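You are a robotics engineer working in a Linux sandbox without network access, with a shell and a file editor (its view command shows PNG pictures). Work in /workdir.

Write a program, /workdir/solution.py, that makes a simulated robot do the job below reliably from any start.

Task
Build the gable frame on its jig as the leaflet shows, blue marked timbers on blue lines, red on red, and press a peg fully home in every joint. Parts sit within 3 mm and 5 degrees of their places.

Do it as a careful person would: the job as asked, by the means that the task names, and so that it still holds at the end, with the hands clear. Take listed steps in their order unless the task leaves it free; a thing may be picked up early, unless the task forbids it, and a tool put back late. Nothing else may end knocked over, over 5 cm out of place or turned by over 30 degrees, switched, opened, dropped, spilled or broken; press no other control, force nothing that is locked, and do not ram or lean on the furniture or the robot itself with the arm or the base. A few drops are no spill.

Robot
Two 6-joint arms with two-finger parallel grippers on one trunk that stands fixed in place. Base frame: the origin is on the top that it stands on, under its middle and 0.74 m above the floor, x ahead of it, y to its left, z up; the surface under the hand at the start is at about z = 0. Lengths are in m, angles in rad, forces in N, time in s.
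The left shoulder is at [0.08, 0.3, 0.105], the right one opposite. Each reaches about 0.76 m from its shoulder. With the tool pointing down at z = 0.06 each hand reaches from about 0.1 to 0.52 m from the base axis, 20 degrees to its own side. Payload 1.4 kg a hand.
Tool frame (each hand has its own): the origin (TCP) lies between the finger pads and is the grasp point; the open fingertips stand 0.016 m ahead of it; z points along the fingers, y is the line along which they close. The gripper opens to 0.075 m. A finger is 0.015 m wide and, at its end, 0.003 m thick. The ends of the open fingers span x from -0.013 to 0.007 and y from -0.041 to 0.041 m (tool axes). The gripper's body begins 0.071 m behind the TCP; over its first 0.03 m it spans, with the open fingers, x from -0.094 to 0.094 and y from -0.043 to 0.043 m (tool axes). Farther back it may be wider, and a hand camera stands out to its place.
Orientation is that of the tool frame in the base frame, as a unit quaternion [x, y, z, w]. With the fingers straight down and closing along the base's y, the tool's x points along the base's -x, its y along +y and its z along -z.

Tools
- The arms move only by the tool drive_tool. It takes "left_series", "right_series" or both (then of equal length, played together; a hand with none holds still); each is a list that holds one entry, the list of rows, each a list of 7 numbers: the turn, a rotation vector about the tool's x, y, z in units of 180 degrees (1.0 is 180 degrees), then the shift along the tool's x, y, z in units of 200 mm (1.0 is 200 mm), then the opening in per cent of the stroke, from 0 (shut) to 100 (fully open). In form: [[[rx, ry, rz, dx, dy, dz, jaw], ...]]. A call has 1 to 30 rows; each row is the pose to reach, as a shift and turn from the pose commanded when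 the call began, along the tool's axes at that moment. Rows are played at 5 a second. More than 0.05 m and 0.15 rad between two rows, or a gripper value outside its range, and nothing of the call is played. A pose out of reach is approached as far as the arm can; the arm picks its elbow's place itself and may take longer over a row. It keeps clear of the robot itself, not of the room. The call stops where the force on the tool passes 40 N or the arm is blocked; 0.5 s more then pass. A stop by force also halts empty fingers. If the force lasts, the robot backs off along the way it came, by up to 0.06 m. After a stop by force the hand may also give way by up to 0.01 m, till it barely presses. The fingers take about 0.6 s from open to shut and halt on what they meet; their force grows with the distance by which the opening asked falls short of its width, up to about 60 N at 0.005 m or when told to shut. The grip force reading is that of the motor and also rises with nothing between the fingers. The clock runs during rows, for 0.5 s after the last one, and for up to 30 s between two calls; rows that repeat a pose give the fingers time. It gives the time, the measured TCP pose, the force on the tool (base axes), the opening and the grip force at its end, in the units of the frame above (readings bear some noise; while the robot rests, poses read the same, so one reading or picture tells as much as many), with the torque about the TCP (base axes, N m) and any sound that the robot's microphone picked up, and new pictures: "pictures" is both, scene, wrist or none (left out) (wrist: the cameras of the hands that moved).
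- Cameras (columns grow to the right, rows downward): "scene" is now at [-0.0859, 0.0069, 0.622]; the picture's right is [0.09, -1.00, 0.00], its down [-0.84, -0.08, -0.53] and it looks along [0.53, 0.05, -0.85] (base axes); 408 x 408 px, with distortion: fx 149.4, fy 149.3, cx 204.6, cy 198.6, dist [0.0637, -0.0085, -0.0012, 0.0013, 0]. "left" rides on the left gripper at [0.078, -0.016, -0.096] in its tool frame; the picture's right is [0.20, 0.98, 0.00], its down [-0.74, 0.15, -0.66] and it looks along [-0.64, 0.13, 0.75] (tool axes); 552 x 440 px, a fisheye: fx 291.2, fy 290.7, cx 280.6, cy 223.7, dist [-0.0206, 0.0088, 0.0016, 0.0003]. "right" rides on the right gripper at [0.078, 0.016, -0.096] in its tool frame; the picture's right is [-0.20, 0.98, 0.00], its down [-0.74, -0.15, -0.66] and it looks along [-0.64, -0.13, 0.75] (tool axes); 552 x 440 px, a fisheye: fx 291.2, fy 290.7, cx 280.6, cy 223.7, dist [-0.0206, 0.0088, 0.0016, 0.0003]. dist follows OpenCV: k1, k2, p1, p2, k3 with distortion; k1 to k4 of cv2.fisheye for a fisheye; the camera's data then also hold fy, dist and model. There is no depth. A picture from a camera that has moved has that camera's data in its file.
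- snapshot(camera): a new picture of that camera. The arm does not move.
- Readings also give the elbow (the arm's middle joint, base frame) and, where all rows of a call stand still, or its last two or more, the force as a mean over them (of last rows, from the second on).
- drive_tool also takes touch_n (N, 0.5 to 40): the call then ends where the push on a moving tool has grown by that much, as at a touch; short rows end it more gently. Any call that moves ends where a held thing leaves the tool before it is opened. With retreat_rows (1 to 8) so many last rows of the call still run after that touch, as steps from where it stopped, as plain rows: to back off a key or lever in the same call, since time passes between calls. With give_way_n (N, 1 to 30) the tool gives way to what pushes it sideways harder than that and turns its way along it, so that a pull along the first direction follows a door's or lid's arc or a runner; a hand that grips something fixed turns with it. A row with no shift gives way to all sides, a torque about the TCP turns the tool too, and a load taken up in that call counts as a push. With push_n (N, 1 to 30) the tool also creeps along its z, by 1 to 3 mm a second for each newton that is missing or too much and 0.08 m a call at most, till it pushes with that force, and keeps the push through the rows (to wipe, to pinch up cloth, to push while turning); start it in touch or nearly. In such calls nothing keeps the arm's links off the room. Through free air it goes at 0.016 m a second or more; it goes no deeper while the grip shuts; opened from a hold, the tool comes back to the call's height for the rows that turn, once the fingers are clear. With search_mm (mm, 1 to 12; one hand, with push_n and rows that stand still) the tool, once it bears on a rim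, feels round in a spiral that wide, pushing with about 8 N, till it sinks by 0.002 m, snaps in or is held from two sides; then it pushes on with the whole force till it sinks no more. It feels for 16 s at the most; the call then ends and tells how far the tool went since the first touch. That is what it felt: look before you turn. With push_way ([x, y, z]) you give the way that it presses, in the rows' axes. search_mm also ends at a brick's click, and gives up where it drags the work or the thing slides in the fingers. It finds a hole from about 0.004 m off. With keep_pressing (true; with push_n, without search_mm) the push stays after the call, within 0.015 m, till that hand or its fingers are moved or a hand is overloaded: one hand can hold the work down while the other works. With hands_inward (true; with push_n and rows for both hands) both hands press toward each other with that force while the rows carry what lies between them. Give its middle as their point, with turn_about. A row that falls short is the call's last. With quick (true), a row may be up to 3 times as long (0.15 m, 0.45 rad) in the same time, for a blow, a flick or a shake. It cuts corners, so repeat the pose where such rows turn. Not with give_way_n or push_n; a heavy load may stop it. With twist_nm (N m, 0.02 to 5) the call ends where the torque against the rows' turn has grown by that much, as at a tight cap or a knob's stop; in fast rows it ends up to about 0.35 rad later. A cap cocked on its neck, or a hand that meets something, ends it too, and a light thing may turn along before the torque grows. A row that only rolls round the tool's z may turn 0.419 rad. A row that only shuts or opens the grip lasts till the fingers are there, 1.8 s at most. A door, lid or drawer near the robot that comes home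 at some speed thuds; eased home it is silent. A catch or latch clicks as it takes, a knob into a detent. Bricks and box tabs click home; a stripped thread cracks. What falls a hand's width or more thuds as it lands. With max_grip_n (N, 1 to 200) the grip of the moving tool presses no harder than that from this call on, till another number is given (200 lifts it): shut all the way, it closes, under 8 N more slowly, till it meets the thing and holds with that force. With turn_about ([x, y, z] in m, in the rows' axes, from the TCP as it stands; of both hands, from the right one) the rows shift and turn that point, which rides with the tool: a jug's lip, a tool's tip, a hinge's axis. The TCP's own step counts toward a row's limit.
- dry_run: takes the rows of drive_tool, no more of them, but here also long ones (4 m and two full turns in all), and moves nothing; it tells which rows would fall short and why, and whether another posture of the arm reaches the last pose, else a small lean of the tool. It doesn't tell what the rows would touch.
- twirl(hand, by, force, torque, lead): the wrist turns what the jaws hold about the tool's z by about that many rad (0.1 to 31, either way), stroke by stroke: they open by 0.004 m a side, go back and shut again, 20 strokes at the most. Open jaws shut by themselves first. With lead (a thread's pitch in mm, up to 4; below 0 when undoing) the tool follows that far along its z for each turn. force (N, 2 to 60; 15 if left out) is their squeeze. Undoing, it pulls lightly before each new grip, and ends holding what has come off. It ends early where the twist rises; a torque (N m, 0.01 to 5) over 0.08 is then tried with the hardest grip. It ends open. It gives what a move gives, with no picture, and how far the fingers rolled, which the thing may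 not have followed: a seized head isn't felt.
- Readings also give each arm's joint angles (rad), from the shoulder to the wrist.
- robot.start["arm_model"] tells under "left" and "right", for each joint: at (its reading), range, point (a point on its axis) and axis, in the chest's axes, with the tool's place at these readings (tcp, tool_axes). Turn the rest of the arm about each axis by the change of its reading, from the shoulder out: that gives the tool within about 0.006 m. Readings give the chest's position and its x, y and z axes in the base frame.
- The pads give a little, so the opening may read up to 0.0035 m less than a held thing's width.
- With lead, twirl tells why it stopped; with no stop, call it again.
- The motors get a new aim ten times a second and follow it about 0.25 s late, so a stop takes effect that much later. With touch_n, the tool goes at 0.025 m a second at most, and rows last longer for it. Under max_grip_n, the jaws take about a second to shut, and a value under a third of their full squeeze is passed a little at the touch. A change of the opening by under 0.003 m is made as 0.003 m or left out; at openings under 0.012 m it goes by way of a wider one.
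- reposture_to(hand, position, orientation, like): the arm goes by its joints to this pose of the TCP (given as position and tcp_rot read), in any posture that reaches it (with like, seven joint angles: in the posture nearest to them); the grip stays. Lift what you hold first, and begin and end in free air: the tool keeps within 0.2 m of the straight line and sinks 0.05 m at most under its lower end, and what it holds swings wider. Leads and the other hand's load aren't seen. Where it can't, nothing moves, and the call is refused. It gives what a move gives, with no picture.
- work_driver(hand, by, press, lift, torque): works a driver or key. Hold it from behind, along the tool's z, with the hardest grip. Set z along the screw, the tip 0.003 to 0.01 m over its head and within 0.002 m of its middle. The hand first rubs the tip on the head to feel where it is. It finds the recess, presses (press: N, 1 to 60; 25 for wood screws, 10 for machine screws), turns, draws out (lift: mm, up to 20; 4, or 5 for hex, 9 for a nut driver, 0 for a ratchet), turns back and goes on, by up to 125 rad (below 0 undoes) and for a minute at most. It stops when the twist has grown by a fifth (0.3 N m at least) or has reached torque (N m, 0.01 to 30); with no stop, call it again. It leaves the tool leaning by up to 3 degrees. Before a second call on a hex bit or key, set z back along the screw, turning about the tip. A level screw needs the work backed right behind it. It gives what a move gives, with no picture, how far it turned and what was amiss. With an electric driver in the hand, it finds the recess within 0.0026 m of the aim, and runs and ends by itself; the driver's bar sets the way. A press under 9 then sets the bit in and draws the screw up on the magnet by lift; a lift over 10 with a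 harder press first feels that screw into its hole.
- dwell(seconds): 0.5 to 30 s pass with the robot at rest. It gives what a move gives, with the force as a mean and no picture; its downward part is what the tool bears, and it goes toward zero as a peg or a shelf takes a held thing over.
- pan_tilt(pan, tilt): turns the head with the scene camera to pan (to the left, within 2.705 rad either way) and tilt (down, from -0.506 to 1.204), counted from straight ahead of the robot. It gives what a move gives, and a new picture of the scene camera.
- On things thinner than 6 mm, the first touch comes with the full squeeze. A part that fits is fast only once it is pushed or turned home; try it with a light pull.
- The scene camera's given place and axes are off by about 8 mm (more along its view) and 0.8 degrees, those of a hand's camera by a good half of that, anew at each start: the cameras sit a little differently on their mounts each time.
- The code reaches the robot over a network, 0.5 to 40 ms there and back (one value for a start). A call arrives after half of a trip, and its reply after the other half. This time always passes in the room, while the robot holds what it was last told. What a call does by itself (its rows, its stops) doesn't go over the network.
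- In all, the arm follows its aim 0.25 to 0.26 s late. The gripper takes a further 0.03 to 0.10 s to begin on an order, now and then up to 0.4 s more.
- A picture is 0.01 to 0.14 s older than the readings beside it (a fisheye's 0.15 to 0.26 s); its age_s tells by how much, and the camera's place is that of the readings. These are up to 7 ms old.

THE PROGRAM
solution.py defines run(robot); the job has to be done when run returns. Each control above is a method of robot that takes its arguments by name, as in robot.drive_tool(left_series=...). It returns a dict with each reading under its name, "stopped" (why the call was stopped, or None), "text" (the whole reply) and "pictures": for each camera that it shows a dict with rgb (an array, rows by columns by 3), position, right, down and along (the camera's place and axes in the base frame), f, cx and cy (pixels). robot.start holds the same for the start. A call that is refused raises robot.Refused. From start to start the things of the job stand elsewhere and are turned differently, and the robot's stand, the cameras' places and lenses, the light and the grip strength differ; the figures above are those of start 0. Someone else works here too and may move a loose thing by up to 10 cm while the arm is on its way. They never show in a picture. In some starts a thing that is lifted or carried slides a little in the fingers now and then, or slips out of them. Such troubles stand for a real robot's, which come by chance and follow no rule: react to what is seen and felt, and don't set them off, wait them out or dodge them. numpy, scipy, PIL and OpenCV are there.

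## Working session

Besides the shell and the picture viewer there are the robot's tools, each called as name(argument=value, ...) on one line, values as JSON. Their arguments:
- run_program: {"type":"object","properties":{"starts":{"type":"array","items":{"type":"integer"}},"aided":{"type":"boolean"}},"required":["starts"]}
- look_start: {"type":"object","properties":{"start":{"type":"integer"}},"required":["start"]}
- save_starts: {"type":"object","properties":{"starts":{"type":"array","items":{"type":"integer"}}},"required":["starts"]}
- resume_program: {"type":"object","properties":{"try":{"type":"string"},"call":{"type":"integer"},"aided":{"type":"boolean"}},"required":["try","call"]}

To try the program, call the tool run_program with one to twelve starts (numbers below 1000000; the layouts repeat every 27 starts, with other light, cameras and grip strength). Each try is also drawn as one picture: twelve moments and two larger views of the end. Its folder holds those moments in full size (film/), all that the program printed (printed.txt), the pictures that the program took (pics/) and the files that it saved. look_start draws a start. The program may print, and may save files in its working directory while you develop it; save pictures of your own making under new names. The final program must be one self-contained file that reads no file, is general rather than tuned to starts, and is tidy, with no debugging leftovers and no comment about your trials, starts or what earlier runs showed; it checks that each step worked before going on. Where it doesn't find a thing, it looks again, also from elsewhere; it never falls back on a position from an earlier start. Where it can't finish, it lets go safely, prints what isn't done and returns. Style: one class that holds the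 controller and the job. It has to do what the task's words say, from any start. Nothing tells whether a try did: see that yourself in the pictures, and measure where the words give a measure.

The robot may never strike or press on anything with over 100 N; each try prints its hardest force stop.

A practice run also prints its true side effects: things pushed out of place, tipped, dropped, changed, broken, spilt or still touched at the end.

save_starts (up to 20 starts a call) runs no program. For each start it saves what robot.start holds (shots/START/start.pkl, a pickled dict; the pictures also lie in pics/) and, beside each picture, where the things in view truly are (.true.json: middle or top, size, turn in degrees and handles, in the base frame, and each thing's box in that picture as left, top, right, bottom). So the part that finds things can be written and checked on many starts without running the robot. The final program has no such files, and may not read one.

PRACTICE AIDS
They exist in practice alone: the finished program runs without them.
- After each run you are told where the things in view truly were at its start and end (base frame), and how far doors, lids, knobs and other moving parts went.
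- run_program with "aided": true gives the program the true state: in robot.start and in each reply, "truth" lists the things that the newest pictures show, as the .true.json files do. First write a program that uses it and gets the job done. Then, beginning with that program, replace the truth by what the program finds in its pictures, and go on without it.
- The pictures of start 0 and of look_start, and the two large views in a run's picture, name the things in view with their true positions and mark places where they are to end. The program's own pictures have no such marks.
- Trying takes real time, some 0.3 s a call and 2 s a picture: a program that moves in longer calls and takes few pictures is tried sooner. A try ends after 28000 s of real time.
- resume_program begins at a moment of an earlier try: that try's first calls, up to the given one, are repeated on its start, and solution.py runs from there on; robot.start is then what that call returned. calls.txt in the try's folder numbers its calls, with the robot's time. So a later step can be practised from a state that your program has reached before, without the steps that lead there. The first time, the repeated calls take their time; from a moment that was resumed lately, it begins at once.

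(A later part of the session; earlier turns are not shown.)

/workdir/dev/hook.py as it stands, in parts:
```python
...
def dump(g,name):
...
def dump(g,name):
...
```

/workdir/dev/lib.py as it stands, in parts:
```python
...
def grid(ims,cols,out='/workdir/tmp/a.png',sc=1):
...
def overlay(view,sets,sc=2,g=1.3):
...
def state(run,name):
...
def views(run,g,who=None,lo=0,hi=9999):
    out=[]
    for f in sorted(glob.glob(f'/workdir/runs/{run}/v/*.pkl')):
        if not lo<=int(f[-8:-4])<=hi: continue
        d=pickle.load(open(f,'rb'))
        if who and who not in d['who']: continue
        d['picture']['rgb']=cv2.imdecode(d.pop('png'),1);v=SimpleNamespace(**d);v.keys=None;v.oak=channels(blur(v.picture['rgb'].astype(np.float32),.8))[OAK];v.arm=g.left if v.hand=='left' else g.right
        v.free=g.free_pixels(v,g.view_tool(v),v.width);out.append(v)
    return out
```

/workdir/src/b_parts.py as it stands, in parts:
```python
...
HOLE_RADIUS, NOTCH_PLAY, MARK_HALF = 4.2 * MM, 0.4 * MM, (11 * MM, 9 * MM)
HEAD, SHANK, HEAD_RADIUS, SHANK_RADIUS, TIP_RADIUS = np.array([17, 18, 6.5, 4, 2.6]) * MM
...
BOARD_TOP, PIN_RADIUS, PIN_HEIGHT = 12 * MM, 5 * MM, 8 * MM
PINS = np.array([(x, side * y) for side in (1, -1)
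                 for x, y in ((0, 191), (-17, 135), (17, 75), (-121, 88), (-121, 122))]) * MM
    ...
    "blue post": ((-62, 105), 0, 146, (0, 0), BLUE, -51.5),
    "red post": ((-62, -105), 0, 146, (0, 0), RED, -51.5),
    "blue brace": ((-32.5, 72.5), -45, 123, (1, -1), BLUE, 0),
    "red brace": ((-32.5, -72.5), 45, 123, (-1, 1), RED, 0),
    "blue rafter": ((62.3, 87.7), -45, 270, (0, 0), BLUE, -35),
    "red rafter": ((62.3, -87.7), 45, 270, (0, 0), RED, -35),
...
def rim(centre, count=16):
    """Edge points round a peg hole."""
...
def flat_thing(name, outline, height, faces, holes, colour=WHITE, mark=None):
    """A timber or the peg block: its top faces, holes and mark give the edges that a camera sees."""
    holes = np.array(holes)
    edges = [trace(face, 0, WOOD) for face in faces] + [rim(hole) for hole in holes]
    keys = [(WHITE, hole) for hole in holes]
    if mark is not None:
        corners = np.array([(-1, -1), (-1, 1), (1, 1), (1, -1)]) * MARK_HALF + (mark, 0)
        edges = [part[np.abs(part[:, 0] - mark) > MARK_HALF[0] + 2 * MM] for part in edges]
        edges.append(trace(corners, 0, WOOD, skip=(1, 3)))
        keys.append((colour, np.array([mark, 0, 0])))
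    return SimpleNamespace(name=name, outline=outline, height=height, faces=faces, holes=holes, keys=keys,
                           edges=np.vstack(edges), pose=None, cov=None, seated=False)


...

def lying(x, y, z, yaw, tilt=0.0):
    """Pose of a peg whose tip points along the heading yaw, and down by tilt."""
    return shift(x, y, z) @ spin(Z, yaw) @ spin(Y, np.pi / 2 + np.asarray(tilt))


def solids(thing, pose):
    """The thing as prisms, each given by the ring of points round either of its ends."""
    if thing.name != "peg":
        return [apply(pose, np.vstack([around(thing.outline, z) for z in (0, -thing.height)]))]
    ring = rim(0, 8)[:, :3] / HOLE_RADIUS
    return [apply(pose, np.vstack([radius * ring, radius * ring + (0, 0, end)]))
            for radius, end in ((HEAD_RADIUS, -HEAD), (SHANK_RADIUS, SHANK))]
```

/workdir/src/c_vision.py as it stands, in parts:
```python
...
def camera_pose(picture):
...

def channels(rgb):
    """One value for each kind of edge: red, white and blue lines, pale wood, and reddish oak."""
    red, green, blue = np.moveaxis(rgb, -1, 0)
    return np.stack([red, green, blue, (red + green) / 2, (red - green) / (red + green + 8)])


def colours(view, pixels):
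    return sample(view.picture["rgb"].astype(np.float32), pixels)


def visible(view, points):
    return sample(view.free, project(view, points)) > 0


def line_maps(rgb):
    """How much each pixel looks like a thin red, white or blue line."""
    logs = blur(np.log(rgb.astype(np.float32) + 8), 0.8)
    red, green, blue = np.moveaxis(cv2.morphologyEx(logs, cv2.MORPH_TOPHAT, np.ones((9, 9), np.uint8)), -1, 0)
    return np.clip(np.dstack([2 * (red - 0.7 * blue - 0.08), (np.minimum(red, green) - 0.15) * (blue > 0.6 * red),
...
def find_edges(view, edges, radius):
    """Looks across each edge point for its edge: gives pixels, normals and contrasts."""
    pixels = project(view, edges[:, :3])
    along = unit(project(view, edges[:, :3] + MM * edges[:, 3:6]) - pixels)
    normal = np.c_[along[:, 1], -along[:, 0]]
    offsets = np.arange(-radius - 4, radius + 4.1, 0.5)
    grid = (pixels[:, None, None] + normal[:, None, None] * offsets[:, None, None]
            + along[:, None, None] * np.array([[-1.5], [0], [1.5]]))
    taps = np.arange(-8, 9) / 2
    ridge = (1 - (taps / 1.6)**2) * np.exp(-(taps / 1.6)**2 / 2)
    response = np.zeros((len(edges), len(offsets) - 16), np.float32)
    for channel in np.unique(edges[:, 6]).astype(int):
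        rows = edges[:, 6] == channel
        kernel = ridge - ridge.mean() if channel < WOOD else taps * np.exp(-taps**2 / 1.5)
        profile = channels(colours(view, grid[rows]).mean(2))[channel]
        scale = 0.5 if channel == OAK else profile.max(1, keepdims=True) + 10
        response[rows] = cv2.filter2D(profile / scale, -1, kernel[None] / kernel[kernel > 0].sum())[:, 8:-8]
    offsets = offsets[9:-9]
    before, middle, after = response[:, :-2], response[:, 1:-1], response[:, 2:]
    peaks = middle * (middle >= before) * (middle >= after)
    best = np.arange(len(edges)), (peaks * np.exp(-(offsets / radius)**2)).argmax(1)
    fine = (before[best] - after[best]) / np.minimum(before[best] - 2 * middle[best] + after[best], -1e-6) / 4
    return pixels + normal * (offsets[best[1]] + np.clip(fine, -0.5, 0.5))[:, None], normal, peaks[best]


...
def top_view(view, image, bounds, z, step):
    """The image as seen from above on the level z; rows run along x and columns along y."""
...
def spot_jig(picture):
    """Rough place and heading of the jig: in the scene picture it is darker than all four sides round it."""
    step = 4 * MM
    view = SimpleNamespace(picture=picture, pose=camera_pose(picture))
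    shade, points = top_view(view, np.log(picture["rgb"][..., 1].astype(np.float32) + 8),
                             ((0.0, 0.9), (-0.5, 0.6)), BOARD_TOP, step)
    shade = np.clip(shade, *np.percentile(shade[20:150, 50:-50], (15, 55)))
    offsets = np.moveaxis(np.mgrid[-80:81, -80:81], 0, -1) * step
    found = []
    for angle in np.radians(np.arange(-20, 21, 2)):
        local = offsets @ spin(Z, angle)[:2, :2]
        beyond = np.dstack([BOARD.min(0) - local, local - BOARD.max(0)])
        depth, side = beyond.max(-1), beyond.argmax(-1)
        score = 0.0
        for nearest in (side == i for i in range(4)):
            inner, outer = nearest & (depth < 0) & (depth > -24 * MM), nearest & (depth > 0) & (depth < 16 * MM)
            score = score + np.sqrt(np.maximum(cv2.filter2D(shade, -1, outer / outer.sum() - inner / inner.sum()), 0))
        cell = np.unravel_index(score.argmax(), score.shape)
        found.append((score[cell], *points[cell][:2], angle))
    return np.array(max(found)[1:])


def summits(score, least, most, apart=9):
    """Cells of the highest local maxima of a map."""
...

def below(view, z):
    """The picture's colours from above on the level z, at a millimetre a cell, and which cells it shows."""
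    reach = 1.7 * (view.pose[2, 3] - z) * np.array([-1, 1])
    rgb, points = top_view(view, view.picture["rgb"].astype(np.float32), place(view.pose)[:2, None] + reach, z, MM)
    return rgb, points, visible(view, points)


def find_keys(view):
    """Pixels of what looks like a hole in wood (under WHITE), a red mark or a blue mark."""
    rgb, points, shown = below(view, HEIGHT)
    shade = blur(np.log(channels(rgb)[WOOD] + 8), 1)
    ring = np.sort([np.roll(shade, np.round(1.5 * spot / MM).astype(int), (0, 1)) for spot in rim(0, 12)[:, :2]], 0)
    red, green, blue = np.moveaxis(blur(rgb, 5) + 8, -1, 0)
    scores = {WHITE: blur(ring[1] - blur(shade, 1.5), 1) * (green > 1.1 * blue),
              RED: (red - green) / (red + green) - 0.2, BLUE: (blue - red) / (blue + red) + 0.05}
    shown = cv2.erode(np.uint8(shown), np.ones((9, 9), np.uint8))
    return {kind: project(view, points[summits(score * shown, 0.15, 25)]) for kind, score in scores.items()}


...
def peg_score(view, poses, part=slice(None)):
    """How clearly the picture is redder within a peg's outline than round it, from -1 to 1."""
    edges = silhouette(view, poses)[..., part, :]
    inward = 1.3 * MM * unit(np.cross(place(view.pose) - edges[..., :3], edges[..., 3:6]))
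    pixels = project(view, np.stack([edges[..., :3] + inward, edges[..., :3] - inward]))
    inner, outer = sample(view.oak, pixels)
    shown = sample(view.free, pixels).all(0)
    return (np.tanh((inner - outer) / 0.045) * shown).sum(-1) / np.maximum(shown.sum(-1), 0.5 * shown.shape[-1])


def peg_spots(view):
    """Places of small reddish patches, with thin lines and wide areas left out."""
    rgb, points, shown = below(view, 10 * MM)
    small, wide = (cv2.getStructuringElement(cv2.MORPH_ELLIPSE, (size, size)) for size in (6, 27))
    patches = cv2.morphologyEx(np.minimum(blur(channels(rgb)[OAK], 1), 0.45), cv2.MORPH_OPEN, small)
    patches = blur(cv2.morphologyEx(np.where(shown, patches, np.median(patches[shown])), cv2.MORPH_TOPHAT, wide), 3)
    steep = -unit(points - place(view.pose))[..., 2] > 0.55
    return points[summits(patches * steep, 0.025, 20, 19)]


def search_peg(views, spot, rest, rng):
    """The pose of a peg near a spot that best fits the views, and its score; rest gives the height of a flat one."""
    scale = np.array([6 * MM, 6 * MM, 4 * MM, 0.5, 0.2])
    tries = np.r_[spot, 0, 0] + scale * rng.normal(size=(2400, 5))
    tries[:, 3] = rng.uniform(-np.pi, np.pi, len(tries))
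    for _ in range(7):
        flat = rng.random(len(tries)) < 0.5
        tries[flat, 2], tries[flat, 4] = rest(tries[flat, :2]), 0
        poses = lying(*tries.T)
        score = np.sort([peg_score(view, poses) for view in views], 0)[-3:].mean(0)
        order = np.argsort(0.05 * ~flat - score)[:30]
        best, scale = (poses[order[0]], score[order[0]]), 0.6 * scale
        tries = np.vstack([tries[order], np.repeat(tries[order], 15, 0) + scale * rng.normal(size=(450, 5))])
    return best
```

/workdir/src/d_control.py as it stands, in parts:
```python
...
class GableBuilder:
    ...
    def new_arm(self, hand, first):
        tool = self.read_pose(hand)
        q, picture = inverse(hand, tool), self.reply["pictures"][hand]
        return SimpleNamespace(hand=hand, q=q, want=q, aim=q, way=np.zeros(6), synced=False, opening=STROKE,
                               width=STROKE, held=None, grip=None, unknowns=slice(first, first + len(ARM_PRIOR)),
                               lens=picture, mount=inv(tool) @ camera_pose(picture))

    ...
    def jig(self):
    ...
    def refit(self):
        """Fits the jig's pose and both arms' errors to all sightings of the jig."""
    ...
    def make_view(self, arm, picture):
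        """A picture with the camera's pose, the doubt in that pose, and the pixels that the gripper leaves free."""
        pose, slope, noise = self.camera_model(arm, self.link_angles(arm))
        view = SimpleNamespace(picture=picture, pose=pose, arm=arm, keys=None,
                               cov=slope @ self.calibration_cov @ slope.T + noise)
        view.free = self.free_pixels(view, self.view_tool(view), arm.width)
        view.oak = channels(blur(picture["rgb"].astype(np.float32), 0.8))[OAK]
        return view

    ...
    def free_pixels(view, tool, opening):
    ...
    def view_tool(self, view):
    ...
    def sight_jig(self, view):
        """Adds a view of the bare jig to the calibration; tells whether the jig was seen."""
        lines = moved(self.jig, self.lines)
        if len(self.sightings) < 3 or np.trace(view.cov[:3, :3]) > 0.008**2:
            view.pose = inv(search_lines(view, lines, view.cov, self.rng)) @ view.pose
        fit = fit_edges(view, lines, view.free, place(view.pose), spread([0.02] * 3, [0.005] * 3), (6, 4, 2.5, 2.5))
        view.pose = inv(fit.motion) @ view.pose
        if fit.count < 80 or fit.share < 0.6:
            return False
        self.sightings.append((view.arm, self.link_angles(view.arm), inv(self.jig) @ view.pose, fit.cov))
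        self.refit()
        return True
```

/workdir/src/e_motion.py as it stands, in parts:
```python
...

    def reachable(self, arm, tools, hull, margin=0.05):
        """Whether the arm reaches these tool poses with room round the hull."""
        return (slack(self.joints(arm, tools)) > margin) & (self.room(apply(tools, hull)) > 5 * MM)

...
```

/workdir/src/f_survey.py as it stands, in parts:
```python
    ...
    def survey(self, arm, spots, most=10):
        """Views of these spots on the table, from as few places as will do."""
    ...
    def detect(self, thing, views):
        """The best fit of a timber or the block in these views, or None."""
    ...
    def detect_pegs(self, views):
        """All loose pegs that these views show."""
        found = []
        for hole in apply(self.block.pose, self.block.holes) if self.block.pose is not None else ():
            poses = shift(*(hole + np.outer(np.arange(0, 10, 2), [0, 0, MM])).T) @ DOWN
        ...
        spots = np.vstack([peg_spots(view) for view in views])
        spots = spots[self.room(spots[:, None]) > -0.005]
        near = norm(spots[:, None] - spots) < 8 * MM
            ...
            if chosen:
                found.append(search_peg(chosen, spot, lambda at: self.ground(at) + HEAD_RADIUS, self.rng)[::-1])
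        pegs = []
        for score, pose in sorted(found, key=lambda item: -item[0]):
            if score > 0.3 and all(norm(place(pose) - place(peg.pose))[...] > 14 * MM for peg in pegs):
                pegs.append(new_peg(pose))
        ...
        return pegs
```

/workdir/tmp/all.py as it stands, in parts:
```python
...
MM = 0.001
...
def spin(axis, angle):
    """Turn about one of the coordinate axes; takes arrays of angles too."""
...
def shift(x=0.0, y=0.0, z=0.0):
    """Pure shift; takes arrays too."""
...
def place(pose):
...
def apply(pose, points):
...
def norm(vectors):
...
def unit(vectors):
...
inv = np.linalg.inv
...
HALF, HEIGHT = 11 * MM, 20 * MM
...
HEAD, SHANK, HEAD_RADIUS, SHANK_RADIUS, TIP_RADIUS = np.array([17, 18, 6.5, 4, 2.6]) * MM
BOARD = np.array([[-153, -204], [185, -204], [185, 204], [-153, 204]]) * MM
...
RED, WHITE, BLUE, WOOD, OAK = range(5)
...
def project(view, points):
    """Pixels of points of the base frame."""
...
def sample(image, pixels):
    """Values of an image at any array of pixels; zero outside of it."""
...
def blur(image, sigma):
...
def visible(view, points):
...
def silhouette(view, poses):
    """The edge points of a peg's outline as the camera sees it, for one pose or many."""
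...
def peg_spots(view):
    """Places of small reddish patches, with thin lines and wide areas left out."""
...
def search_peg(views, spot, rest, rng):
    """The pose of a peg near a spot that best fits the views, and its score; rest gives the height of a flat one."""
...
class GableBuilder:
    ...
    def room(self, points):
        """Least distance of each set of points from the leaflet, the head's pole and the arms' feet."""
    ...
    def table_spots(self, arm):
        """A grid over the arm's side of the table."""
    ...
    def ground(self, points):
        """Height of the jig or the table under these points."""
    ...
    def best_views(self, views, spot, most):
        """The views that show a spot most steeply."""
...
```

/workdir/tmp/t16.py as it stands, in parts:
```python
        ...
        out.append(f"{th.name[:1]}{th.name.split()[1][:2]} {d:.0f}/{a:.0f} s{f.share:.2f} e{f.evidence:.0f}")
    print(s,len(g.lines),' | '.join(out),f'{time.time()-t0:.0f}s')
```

View /workdir/tmp/a.png

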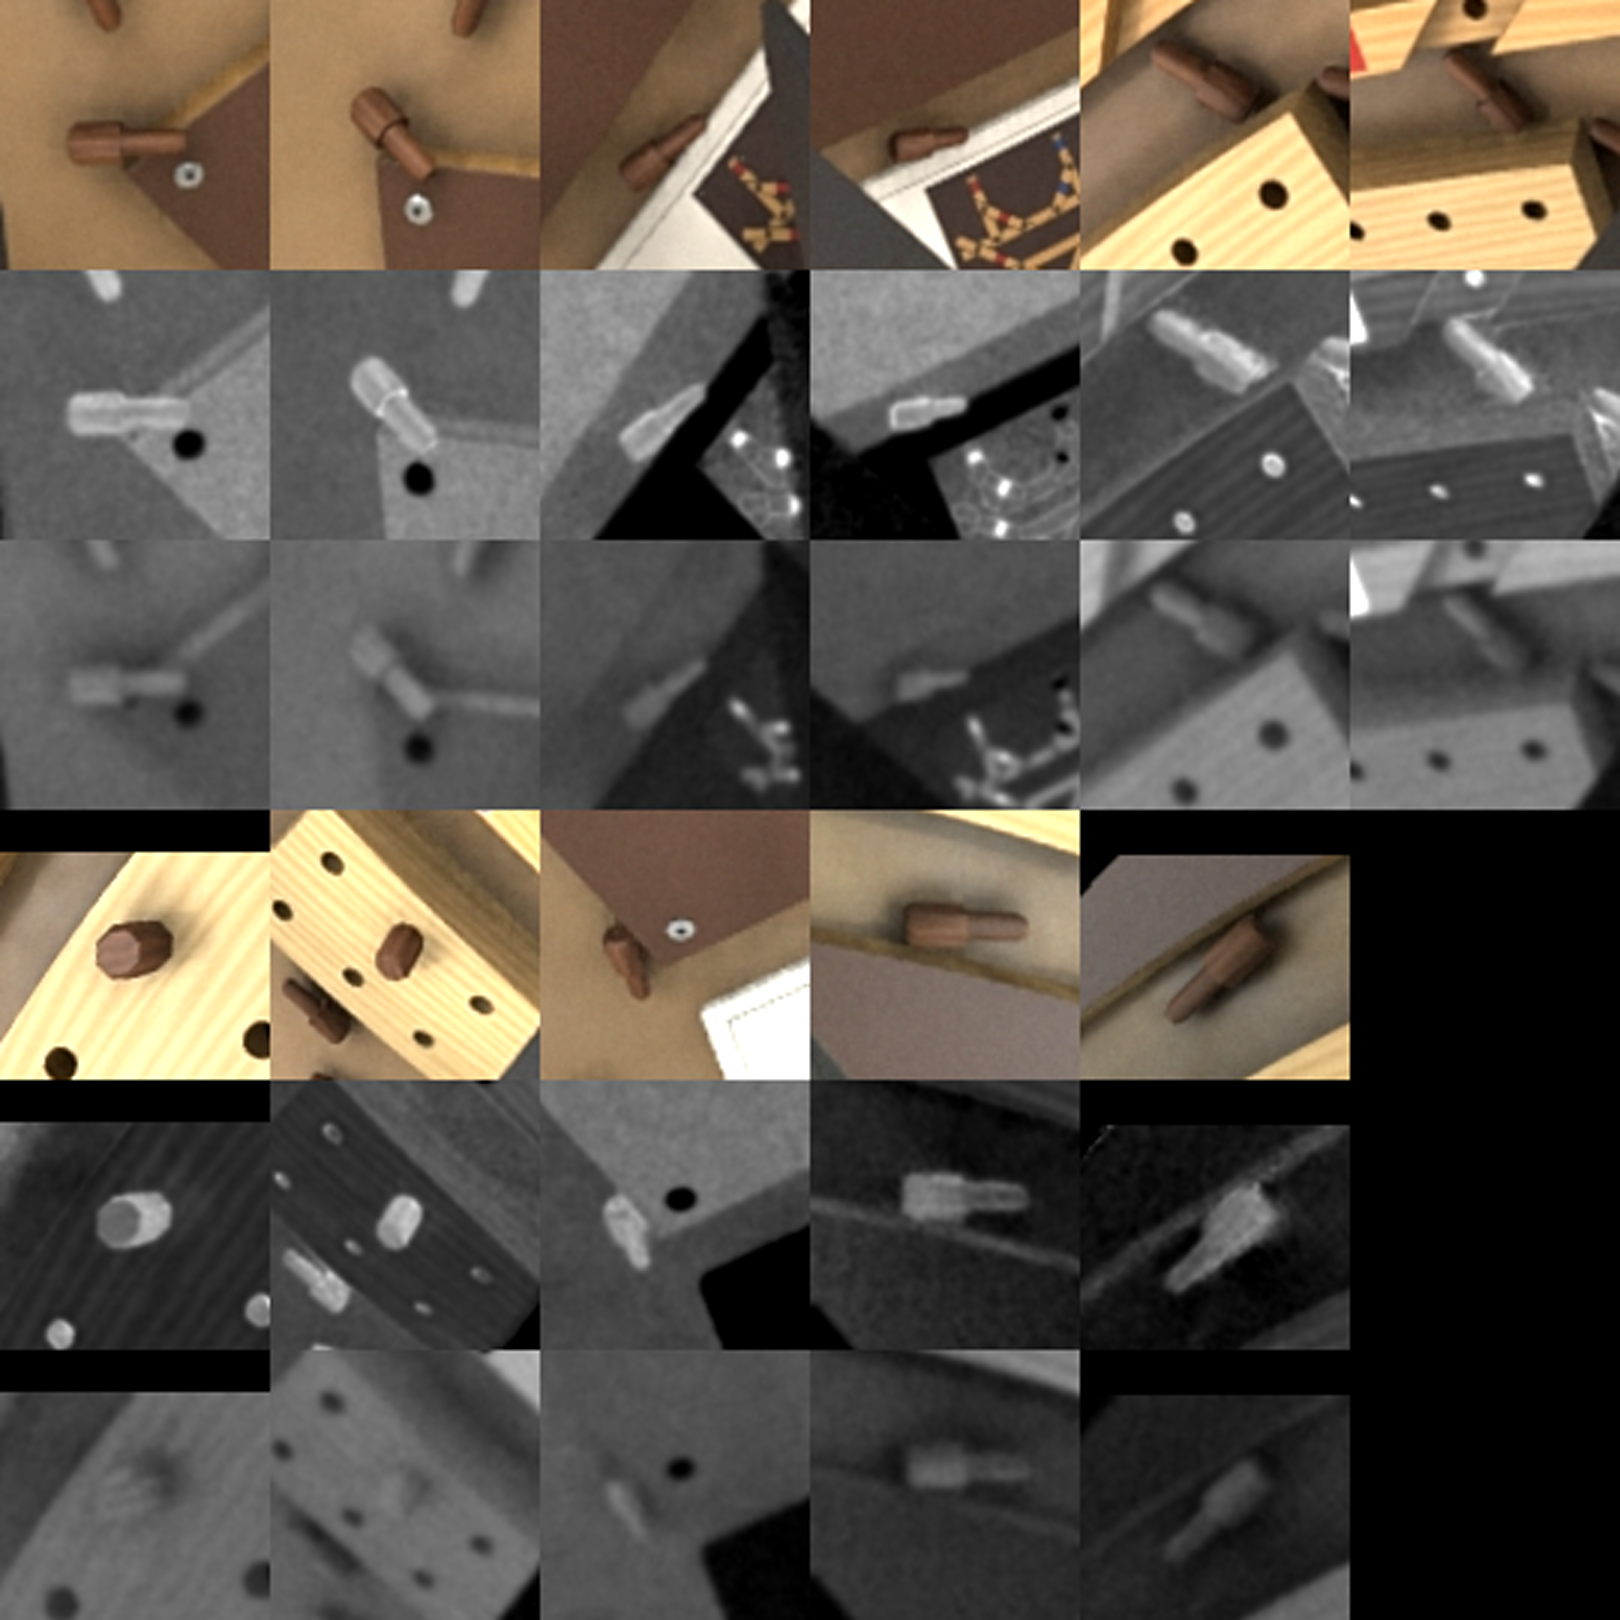

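```bash
cd /workdir && cat > tmp/t22.py <<'E'
exec(open('/workdir/dev/lib.py').read())
ims=[]
for s in (0,3,5,7,11,13):
    run=f'008_start{s}'
    g=state(run,'survey.pkl');V=[v for v in views(run,g,'survey') if v.hand=='right']
    sp=g.table_spots(g.right);sp=sp[g.ground(sp)==0];rng=np.random.default_rng(0)
    bp=apply(g.jig,np.c_[rng.uniform(-.15,.18,(500,2)),np.zeros(500)])
    T=list({tuple(t['centre']):t for v in V for t in v.truth if 'oak' in t['name']}.values())
    spots=np.vstack([peg_spots(v) for v in V]);PP=[]
    for t in T:
        d=norm(spots[:,:2]-t['centre'][:2])
        if d.min()>.02: continue
        p=spots[d.argmin()];P,sc=search_peg(g.best_views(V,p,3),p,lambda at:g.ground(at)+HEAD_RADIUS,g.rng);PP.append(P)
    def uv(v,pts):
        L=np.log(blur(v.picture['rgb'].astype(np.float32),.8)+4);m=visible(v,pts)&(-unit(pts-place(v.pose))[:,2]>.6);c=sample(L,project(v,pts[m]));return np.c_[c[:,0]-c[:,1],c[:,1]-c[:,2]]
    tab=np.vstack([uv(v,sp) for v in V]);t0=np.median(tab,0);bo=np.vstack([uv(v,bp) for v in V]);pg=[]
    for v in V:
        for P in PP:
            e=silhouette(v,P);pg.append(uv(v,e[:,:3]+1.5*MM*unit(np.cross(place(v.pose)-e[:,:3],e[:,3:6]))))
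    im=np.zeros((480,560,3),np.uint8)
    for k in np.arange(-.3,.41,.1): cv2.line(im,(int(200+k*800),0),(int(200+k*800),480),(40,40,40));cv2.line(im,(0,int(280-k*800)),(560,int(280-k*800)),(40,40,40))
    for D,c in ((bo,(80,80,255)),(tab,(0,200,0)),(np.vstack(pg),(255,60,60))):
        for x,y in D-t0: cv2.circle(im,(int(200+x*800),int(280-y*800)),0,c,1)
    ims.append(im);print(t0)
grid(ims,3)
E
python3 tmp/t22.py
```

```text
[0.215 0.314]
[0.22  0.295]
[0.126 0.257]
[0.211 0.286]
[0.174 0.256]
[0.197 0.255]
```

View /workdir/tmp/a.png

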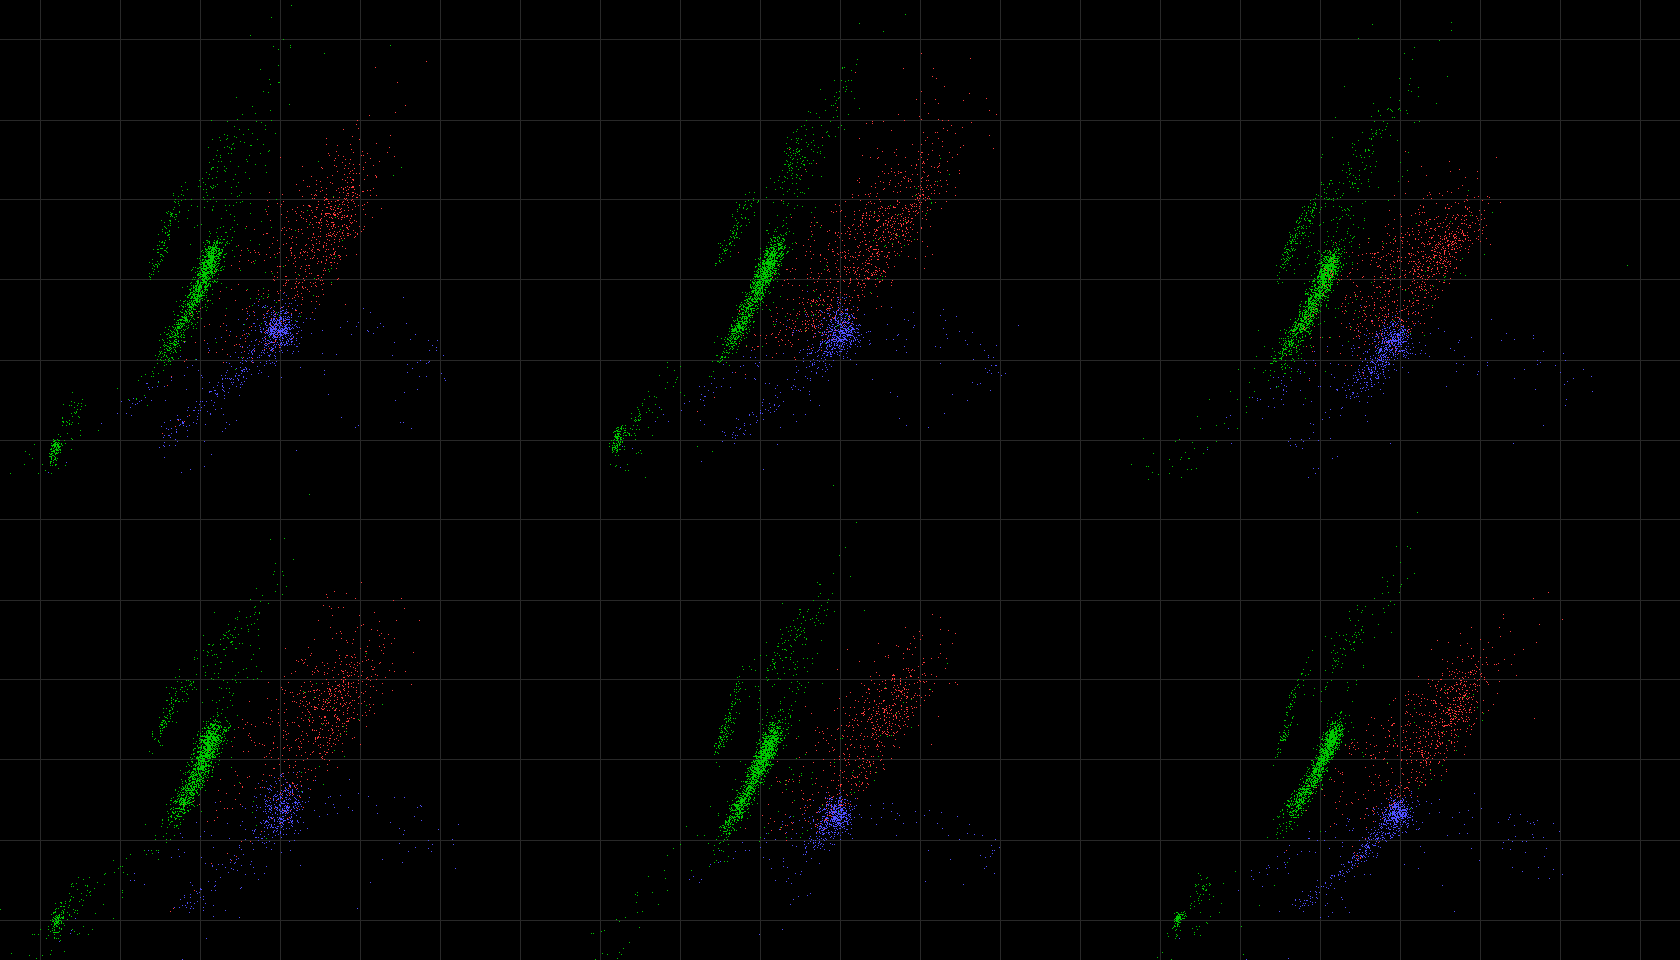

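```bash
cd /workdir && python3 - <<'E'
s=open('src/c_vision.py').read()
old=s[s.index('def channels(rgb)'):s.index('def colours')]
new='''def channels(rgb):
    """One value for each kind of edge: red, white and blue lines, and pale wood."""
    red, green, blue = np.moveaxis(rgb, -1, 0)
    return np.stack([red, green, blue, (red + green) / 2])


def tints(rgb):
    """Red over green and green over blue, as logarithms."""
    return -np.diff(np.log(rgb + 4), axis=-1)


def oak_map(rgb, board_tint):
    """How much each pixel looks like a peg, from 0 to 1: redder than table and timbers, yellower than the jig."""
    redder, yellower = np.moveaxis(tints(blur(rgb.astype(np.float32), 0.8)) - np.float32(board_tint), -1, 0)
    return np.clip(np.minimum((redder - 0.38 * yellower + 0.115) / 0.13, (yellower - 0.3 * redder) / 0.1), 0, 1)


'''
s=s.replace(old,new)
old=s[s.index("        profile = channels(colours(view, grid[rows])"):s.index("        response[rows] = cv2.filter2D")]
new='''        if channel == OAK:
            profile = sample(view.oak, grid[rows]).mean(2) / 2
        else:
            profile = channels(colours(view, grid[rows]).mean(2))[channel]
            profile /= profile.max(1, keepdims=True) + 10
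'''
s=s.replace(old,new).replace("cv2.filter2D(profile / scale,","cv2.filter2D(profile,")
old=s[s.index('def below('):s.index('def find_keys')]
new='''def below(view, image, z):
    """The image from above on the level z, at a millimetre a cell, the cells' places, and which of them it shows."""
    reach = 1.7 * (view.pose[2, 3] - z) * np.array([-1, 1])
    values, points = top_view(view, image.astype(np.float32), place(view.pose)[:2, None] + reach, z, MM)
    return values, points, visible(view, points)


'''
s=s.replace(old,new).replace("below(view, HEIGHT)",'below(view, view.picture["rgb"], HEIGHT)')
s=s.replace("np.tanh((inner - outer) / 0.045)","np.tanh((inner - outer) / 0.4)").replace("is redder within a peg's outline than round it","shows oak within a peg's outline and none round it")
old=s[s.index('def peg_spots'):s.index('def search_peg')]
new='''def peg_spots(view):
    """Places of patches of oak that are seen steeply enough."""
    oak, points, shown = below(view, view.oak, 10 * MM)
    steep = -unit(points - place(view.pose))[..., 2] > 0.55
    return points[summits(blur(oak * shown, 5) * steep, 0.25, 20, 19)]


'''
s=s.replace(old,new)
open('src/c_vision.py','w').write(s)
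s=open('src/d_control.py').read()
s=s.replace('''view.oak = channels(blur(picture["rgb"].astype(np.float32), 0.8))[OAK]''','''view.oak = oak_map(picture["rgb"], np.percentile(arm.board_tints, 60, 0)) if arm.board_tints else None''')
s=s.replace("lens=picture, mount=inv(tool) @ camera_pose(picture))","lens=picture, mount=inv(tool) @ camera_pose(picture), board_tints=[])")
s=s.replace('''        self.refit()
        return True''','''        self.refit()
        bare = apply(self.jig, np.c_[self.rng.uniform(BOARD[0], BOARD[2], (300, 2)), np.zeros(300)])
        bare = bare[visible(view, bare) & (-unit(bare - place(view.pose))[:, 2] > 0.7)]
        view.arm.board_tints += list(tints(sample(blur(np.float32(view.picture["rgb"]), 1), project(view, bare))))
        return True''')
open('src/d_control.py','w').write(s)
s=open('dev/lib.py').read()
s=s.replace("v.oak=channels(blur(v.picture['rgb'].astype(np.float32),.8))[OAK];","")
s=s.replace("v.free=g.free_pixels(v,g.view_tool(v),v.width);out.append(v)","v.free=g.free_pixels(v,g.view_tool(v),v.width);v.oak=oak_map(v.picture['rgb'],np.percentile(v.arm.board_tints,60,0)) if getattr(v.arm,'board_tints',None) else None;out.append(v)")
open('dev/lib.py','w').write(s)
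s=open('src/f_survey.py').read()
s=s.replace("spots = spots[self.room(spots[:, None]) > -0.005]","spots = spots[(self.room(spots[:, None]) > -0.012) & (spots[:, 0] > -0.04)]")
open('src/f_survey.py','w').write(s)
E
cat > tmp/fix.py <<'E'
exec(open('/workdir/dev/lib.py').read())
for s in (0,2,3,4,5,6,7,8,11,12,13):
  run=f'008_start{s}'
  for name in ('cal.pkl','survey.pkl'):
    g=state(run,name)
    for a in g.arms: a.board_tints=[]
    V=views(run,g,'calibrate')
    for view,(arm,q,seen,cov) in zip(V,g.sightings):
        view.pose=g.jig@seen
        bare = apply(g.jig, np.c_[g.rng.uniform(BOARD[0], BOARD[2], (300, 2)), np.zeros(300)])
        bare = bare[visible(view, bare) & (-unit(bare - place(view.pose))[:, 2] > 0.7)]
        view.arm.board_tints += list(tints(sample(blur(np.float32(view.picture["rgb"]), 1), project(view, bare))))
    pickle.dump(g.__dict__,open(f'runs/{run}/{name}','wb'))
  print(s,len(V),len(g.sightings),[np.percentile(a.board_tints,60,0) for a in g.arms])
E
python3 tmp/fix.py; python3 tmp/t19.py 0 2 3 4 5 6 7 8 11 12 13
```

```text
0 16 16 [array([0.274, 0.194], dtype=float32), array([0.306, 0.24 ], dtype=float32)]
2 16 16 [array([0.277, 0.191], dtype=float32), array([0.274, 0.204], dtype=float32)]
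3 16 16 [array([0.319, 0.212], dtype=float32), array([0.306, 0.212], dtype=float32)]
4 16 16 [array([0.308, 0.203], dtype=float32), array([0.245, 0.15 ], dtype=float32)]
5 16 16 [array([0.268, 0.181], dtype=float32), array([0.209, 0.162], dtype=float32)]
6 16 16 [array([0.324, 0.179], dtype=float32), array([0.288, 0.178], dtype=float32)]
7 16 16 [array([0.321, 0.19 ], dtype=float32), array([0.297, 0.204], dtype=float32)]
8 16 16 [array([0.327, 0.204], dtype=float32), array([0.296, 0.17 ], dtype=float32)]
11 16 16 [array([0.263, 0.174], dtype=float32), array([0.255, 0.166], dtype=float32)]
12 16 16 [array([0.28 , 0.153], dtype=float32), array([0.244, 0.135], dtype=float32)]
13 16 16 [array([0.233, 0.144], dtype=float32), array([0.281, 0.168], dtype=float32)]
0 11 0.95:1 0.95:1 0.92:2 0.89:2 0.89:3[z8 t80 | z7 t90] 0.87:3 0.84:1 0.75:1 0.74:2 0.65:2 0.56:-124[z7 t90 | z11 t110] FALSE0.50[208. 281.   5.] FALSE0.40[203. 253.  19.] FALSE0.38[ 344. -197.   14.] FALSE0.38[543. 162.   7.] FALSE0.36[ 359. -207.    9.] FALSE0.35[202. 230.   7.] FALSE0.35[532. 187.  19.] FALSE0.34[551. -46.   1.] FALSE0.34[533. 142.  19.] MISSED [] 24s
2 10 0.91:1 0.90:3 0.88:0 0.86:3 0.85:2 0.85:3 FALSE0.85[ 343. -459.    7.] 0.82:0 0.81:2 0.69:90 0.47:1 FALSE0.39[436.  46.  19.] FALSE0.39[436.  93.  19.] FALSE0.36[286. 244.  12.] FALSE0.35[ 449. -102.    6.] FALSE0.34[ 430. -115.    8.] FALSE0.33[447. -79.   7.] FALSE0.32[450. -59.   4.] FALSE0.31[448. -22.   6.] MISSED [] 21s
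3 11 0.90:-1 0.90:-0 0.89:0 0.89:-1 0.87:97[z3 t93 | z6 t90] 0.86:0 0.85:-0 0.84:1 0.82:-0 0.79:92[z6 t96 | z6 t90] 0.69:1 FALSE0.46[490. 165.  19.] FALSE0.44[490. 137.  19.] FALSE0.44[224. 284.   1.] FALSE0.43[ 349. -223.   23.] FALSE0.43[163. 246.  19.] FALSE0.41[496. -23.   7.] FALSE0.40[256. 275.  19.] FALSE0.40[210. 126.  19.] FALSE0.38[179. 280.   7.] FALSE0.37[220. 262.  19.] FALSE0.36[261. 117.  21.] FALSE0.36[201. 263.  19.] FALSE0.34[496.  38.   8.] FALSE0.34[490.  88.  19.] FALSE0.34[498. -85.   7.] FALSE0.33[495.  17.   9.] FALSE0.33[157. 187.   7.] FALSE0.32[490.  68.  19.] FALSE0.32[498. -42.   7.] FALSE0.31[162. 167.  19.] FALSE0.31[355. 102.  19.] FALSE0.31[ 393. -247.    7.] FALSE0.31[ 315. -125.   10.] FALSE0.30[489.   7.  19.] MISSED [] 23s
4 11 0.94:1 0.89:1 0.88:2 0.88:1 0.86:1 0.85:0 0.81:2 0.80:1 0.79:-1 0.78:0 0.76:90 FALSE0.63[ -42. -571.    7.] FALSE0.60[213. 285.   5.] FALSE0.47[211. 247.   3.] FALSE0.44[232. 240.  19.] FALSE0.44[532. 203.  19.] FALSE0.43[209. 113.  10.] FALSE0.41[542. 168.   6.] FALSE0.41[544. -27.   4.] FALSE0.40[534. -17.  15.] FALSE0.39[531. -79.  19.] FALSE0.38[248. 277.  19.] FALSE0.38[531.  64.  19.] FALSE0.38[541. 105.   7.] FALSE0.37[218. 265.  19.] FALSE0.35[532. -30.  19.] FALSE0.34[531. 144.  19.] FALSE0.33[202. 197.   7.] FALSE0.31[532.  97.  19.] MISSED [] 25s
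5 11 0.89:-2[z4 t89 | z7 t90] 0.89:-2 0.88:-3 0.88:-0 0.88:-2 0.87:-0 0.84:-0 0.82:-1 0.80:-3 0.77:-4 0.76:-0 FALSE0.51[229. 132.   0.] FALSE0.43[216. 191.  22.] FALSE0.41[545.  96.  19.] FALSE0.40[233. 217.  19.] FALSE0.39[557. 122.   7.] FALSE0.38[547. 159.  19.] FALSE0.38[218.  73.  16.] FALSE0.36[317. 213.  19.] FALSE0.32[218. 164.   7.] FALSE0.32[401.  55.  19.] FALSE0.30[555.  25.   7.] MISSED [] 19s
6 10 0.92:1 0.90:2[z12 t89 | z7 t90] 0.84:-1[z8 t91 | z7 t90] FALSE0.84[ 375. -377.    7.] 0.84:1 0.83:-89 0.83:1 0.80:-2 0.78:-0 0.77:2 0.71:107[z10 t100 | z14 t125] FALSE0.42[534. 200.  19.] FALSE0.41[ 631. -228.    7.] FALSE0.38[554. -27.   1.] FALSE0.35[506. 115.  19.] FALSE0.35[205. 219.   7.] FALSE0.34[ 337. -134.    7.] FALSE0.34[522.  99.  19.] FALSE0.33[246. 114.  19.] FALSE0.32[333. 119.   7.] FALSE0.32[329.  71.  19.] FALSE0.31[205. 189.   7.] FALSE0.30[ 267. -129.   12.] FALSE0.30[537. -58.  19.] MISSED [] 21s
7 11 0.92:2 0.91:2 0.91:0[z8 t85 | z7 t90] 0.90:-0 0.89:-92[z4 t85 | z6 t90] 0.86:1 0.85:91 0.85:1[z8 t91 | z7 t90] 0.83:-155[z14 t110 | z12 t113] 0.74:90 0.71:111[z8 t94 | z12 t114] FALSE0.52[548.  25.  19.] FALSE0.52[557. 225.   9.] FALSE0.51[237. 241.  19.] FALSE0.49[547. 159.  19.] FALSE0.46[536. -23.  19.] FALSE0.46[547. 213.  19.] FALSE0.45[377. 156.  12.] FALSE0.44[535. 105.  19.] FALSE0.43[521. 197.  19.] FALSE0.43[547. 143.  19.] FALSE0.42[520. -21.  19.] FALSE0.42[306.  91.  15.] FALSE0.41[250. 215.  10.] FALSE0.41[284. 226.  19.] FALSE0.39[324.  99.  19.] FALSE0.39[303. 228.  19.] FALSE0.39[523.  28.  19.] FALSE0.38[529.  10.  19.] FALSE0.37[549. -51.  19.] FALSE0.34[535. -46.  19.] FALSE0.31[441.  54.  19.] MISSED [] 14s
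8 11 0.96:0 0.95:1 0.95:-0 0.91:2 0.90:2 0.89:0 0.88:2 0.87:1 0.85:2 0.83:2 0.81:90 FALSE0.69[213. 283.  11.] FALSE0.64[ 398. -134.    9.] FALSE0.61[546. 167.   7.] FALSE0.56[251. 271.  19.] FALSE0.53[281. 165.   6.] FALSE0.47[539. -75.  19.] FALSE0.46[525. 122.  19.] FALSE0.45[233. 257.  19.] FALSE0.45[535. 199.  19.] FALSE0.44[210. 243.  19.] FALSE0.42[513. 165.  19.] FALSE0.42[537.  97.  19.] FALSE0.41[515. 103.  19.] FALSE0.39[392. 141.  19.] FALSE0.38[491.  34.  11.] FALSE0.37[482.  59.  19.] FALSE0.35[537. -57.  19.] FALSE0.35[439.  12.  12.] FALSE0.34[550.  49.   7.] FALSE0.32[551. -23.   7.] FALSE0.32[517.  15.  19.] MISSED [] 17s
11 8 FALSE2.00[ 320. -349.   26.] 0.94:-0 0.93:-0 0.92:-1 FALSE0.89[ 367. -487.    7.] FALSE0.86[ 326. -445.    7.] 0.85:0 0.83:-1 0.83:-0 0.78:-0 0.69:-1 FALSE0.47[ 342. -447.    7.] FALSE0.44[542. -98.  19.] FALSE0.42[ 555. -142.    5.] FALSE0.42[556. 118.   9.] FALSE0.39[232. 215.  19.] FALSE0.38[559.  34.   3.] FALSE0.37[ 542. -123.   19.] FALSE0.36[224. 155.   9.] FALSE0.35[557. -39.   5.] FALSE0.35[559. -10.   3.] FALSE0.34[523. 110.  19.] FALSE0.34[386. -24.  19.] FALSE0.33[217. 113.   7.] FALSE0.33[216.  60.   7.] FALSE0.32[537.  45.  19.] FALSE0.31[ 426. -274.   13.] FALSE0.30[502.  69.  19.] FALSE0.30[438. -15.  14.] FALSE0.30[ 488. -179.    8.] MISSED [] 15s
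12 11 0.95:2 0.90:1 0.83:1 0.83:1 0.82:2 0.82:0 0.81:1 0.80:0 0.78:0 0.76:0 0.71:3 FALSE0.58[213. 292.   3.] FALSE0.52[513. 196.  19.] FALSE0.47[239. 271.  19.] FALSE0.47[206. 255.  19.] FALSE0.44[516. 134.  19.] FALSE0.43[534. 118.  19.] FALSE0.42[537. -62.  19.] FALSE0.41[535.  79.  19.] FALSE0.40[534. 180.  19.] FALSE0.38[249. 152.  19.] FALSE0.33[204. 174.  11.] FALSE0.32[204. 126.   7.] MISSED [] 18s
13 10 0.94:1 0.91:1 0.90:0 0.89:91 0.87:0 0.86:1 0.82:2 0.82:1 0.81:1 FALSE0.80[ 551. -134.    7.] 0.73:126[z12 t110 | z12 t113] FALSE0.60[ -29. -571.    7.] FALSE0.45[535. 199.  19.] FALSE0.39[536. -53.  19.] FALSE0.37[548. -44.   6.] FALSE0.35[530. -16.  19.] FALSE0.35[535. 163.  19.] FALSE0.30[211. 230.  17.] MISSED [] 13s
```

```bash
cd /workdir && python3 - <<'E'
s=open('src/b_parts.py').read()
old=s[s.index('def lying('):s.index('def solids')]
new='''def resting(relief, x, y, yaw, tilt):
    """Poses of a peg that lies on the relief with its tip toward the heading yaw, and down by tilt."""
    poses = shift(x, y) @ spin(Z, yaw) @ spin(Y, np.pi / 2 + np.asarray(tilt))
    stations = np.linspace(-HEAD, SHANK - 2 * MM, 12)
    axis = apply(poses, np.outer(stations, [0, 0, 1]))
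    radii = np.where(stations < 2 * MM, HEAD_RADIUS, SHANK_RADIUS) * np.cos(tilt)[..., None]
    return shift(z=(height(relief, axis) + radii - axis[..., 2]).max(-1)) @ poses


def cell(points):
    """Column and row in a relief, which is a map of heights over the table at a millimetre a cell."""
    return np.clip(np.round(points[..., :2] / MM + (150, 800)).astype(np.int32), 0, (999, 1599))


def height(relief, points):
    column, row = np.moveaxis(cell(points), -1, 0)
    return relief[row, column] * MM


'''
s=s.replace(old,new)
open('src/b_parts.py','w').write(s)
s=open('src/c_vision.py').read()
old=s[s.index('def search_peg'):]
new='''def search_peg(views, spot, relief, rng):
    """The score and the pose of the lying peg near a spot that best fits the views."""
    scale = np.array([6 * MM, 6 * MM, 0.5, 0.3])
    tries = np.r_[spot[:2], 0, 0] + scale * rng.normal(size=(1600, 4))
    tries[:, 2] = rng.uniform(-np.pi, np.pi, len(tries))
    for _ in range(7):
        tries[:, 3] *= np.abs(tries[:, 3]) > 0.2
        poses = resting(relief, *tries.T)
        score = np.sort([peg_score(view, poses) for view in views], 0)[-3:].mean(0) - 0.05 * (tries[:, 3] != 0)
        order, scale = np.argsort(-score)[:25], 0.6 * scale
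        tries = np.vstack([tries[order], np.repeat(tries[order], 12, 0) + scale * rng.normal(size=(300, 4))])
    return score[order[0]], poses[order[0]]
'''
s=s.replace(old,new)
open('src/c_vision.py','w').write(s)
s=open('src/e_motion.py').read()
s=s.replace('''    def reachable(self''','''    def relief(self, things):
        """Heights in whole millimetres of the jig, its pins and these things."""
        ring = rim(0, 8)[:, :3] * PIN_RADIUS / HOLE_RADIUS
        prisms = [apply(self.jig, np.c_[BOARD, np.zeros(4)])]
        prisms += [apply(self.jig, ring + (*pin, PIN_HEIGHT)) for pin in PINS]
        prisms += [prism for thing in things if thing.pose is not None for prism in solids(thing, thing.pose)]
        relief = np.zeros((1600, 1000), np.uint8)
        for prism in sorted(prisms, key=lambda points: points[:, 2].max()):
            cv2.fillConvexPoly(relief, cv2.convexHull(cell(prism)), round(prism[:, 2].max() / MM))
        return relief

    def things(self, but=None):
        return [thing for thing in (*self.timbers.values(), self.block, *self.pegs) if thing is not but]

    def reachable(self''')
open('src/e_motion.py','w').write(s)
s=open('src/f_survey.py').read()
s=s.replace("found.append(search_peg(chosen, spot, lambda at: self.ground(at) + HEAD_RADIUS, self.rng)[::-1])","found.append(search_peg(chosen, spot, relief, self.rng))")
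s=s.replace("        found = []\n","        found, relief = [], self.relief([*self.timbers.values(), self.block])\n")
s=s.replace("score > 0.3 and all(norm(place(pose) - place(peg.pose))[...] > 14 * MM","score > 0.45 and all(norm(place(pose) - place(peg.pose)) > 14 * MM")
open('src/f_survey.py','w').write(s)
E
cat > tmp/t19.py <<'E'
exec(open('/workdir/dev/lib.py').read())
ims=[]
for s in map(int,sys.argv[1:]):
    run=f'008_start{s}';t0=time.time()
    g=state(run,'survey.pkl');VV=views(run,g,'survey');V=[v for v in VV if v.hand=='right']
    for th in g.things(): th.pose=None
    for th in g.things(): th.pose=g.detect(th,V if th.name in('peg block','blue rafter','red post','blue brace') else [v for v in VV if v.hand=='left']).pose
    g.pegs=P=g.detect_pegs(V);pickle.dump(g.__dict__,open(f'runs/{run}/survey.pkl','wb'))
    print(s,' '.join(f'{p.score:.2f}' for p in P),f'{time.time()-t0:.0f}s')
    for i,p in enumerate(P):
        if p.score<.72 and i<13 or abs(p.pose[2,2])>.01:
            col=[]
            for v in (g.best_views(V,place(p.pose),2)*2)[:2]:
                im=overlay(v,[(silhouette(v,p.pose),(0,255,0))],sc=2,g=1.7);u=(project(v,place(p.pose))*2).astype(int)
                col.append(np.pad(im,((70,70),(70,70),(0,0)))[u[1]:u[1]+140,u[0]:u[0]+140].copy())
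            cv2.putText(col[0],f'{s} #{i} {p.score:.2f} t{np.degrees(np.arcsin(p.pose[2,2])):.0f}',(2,12),0,.42,(255,255,255),1);ims.append(np.vstack(col))
grid(ims,12)
E
python3 tmp/t19.py 0 2 3 4 5 6 7 8 11 12 13
```

```text
0 0.95 0.95 0.92 0.89 0.87 0.84 0.83 0.75 0.75 0.74 0.65 19s
2 0.91 0.90 0.88 0.86 0.85 0.85 0.85 0.82 0.81 0.58 0.48 0.48 0.47 16s
3 0.90 0.90 0.89 0.89 0.86 0.85 0.84 0.82 0.80 0.72 0.69 0.47 20sTraceback (most recent call last):
  File "/workdir/tmp/t19.py", line 16, in <module>
    cv2.putText(col[0],f'{s} #{i} {p.score:.2f} t{np.degrees(np.arcsin(p.pose[2,2])):.0f}',(2,12),0,.42,(255,255,255),1);ims.append(np.vstack(col))
                ~~~^^^
IndexError: list index out of range
```

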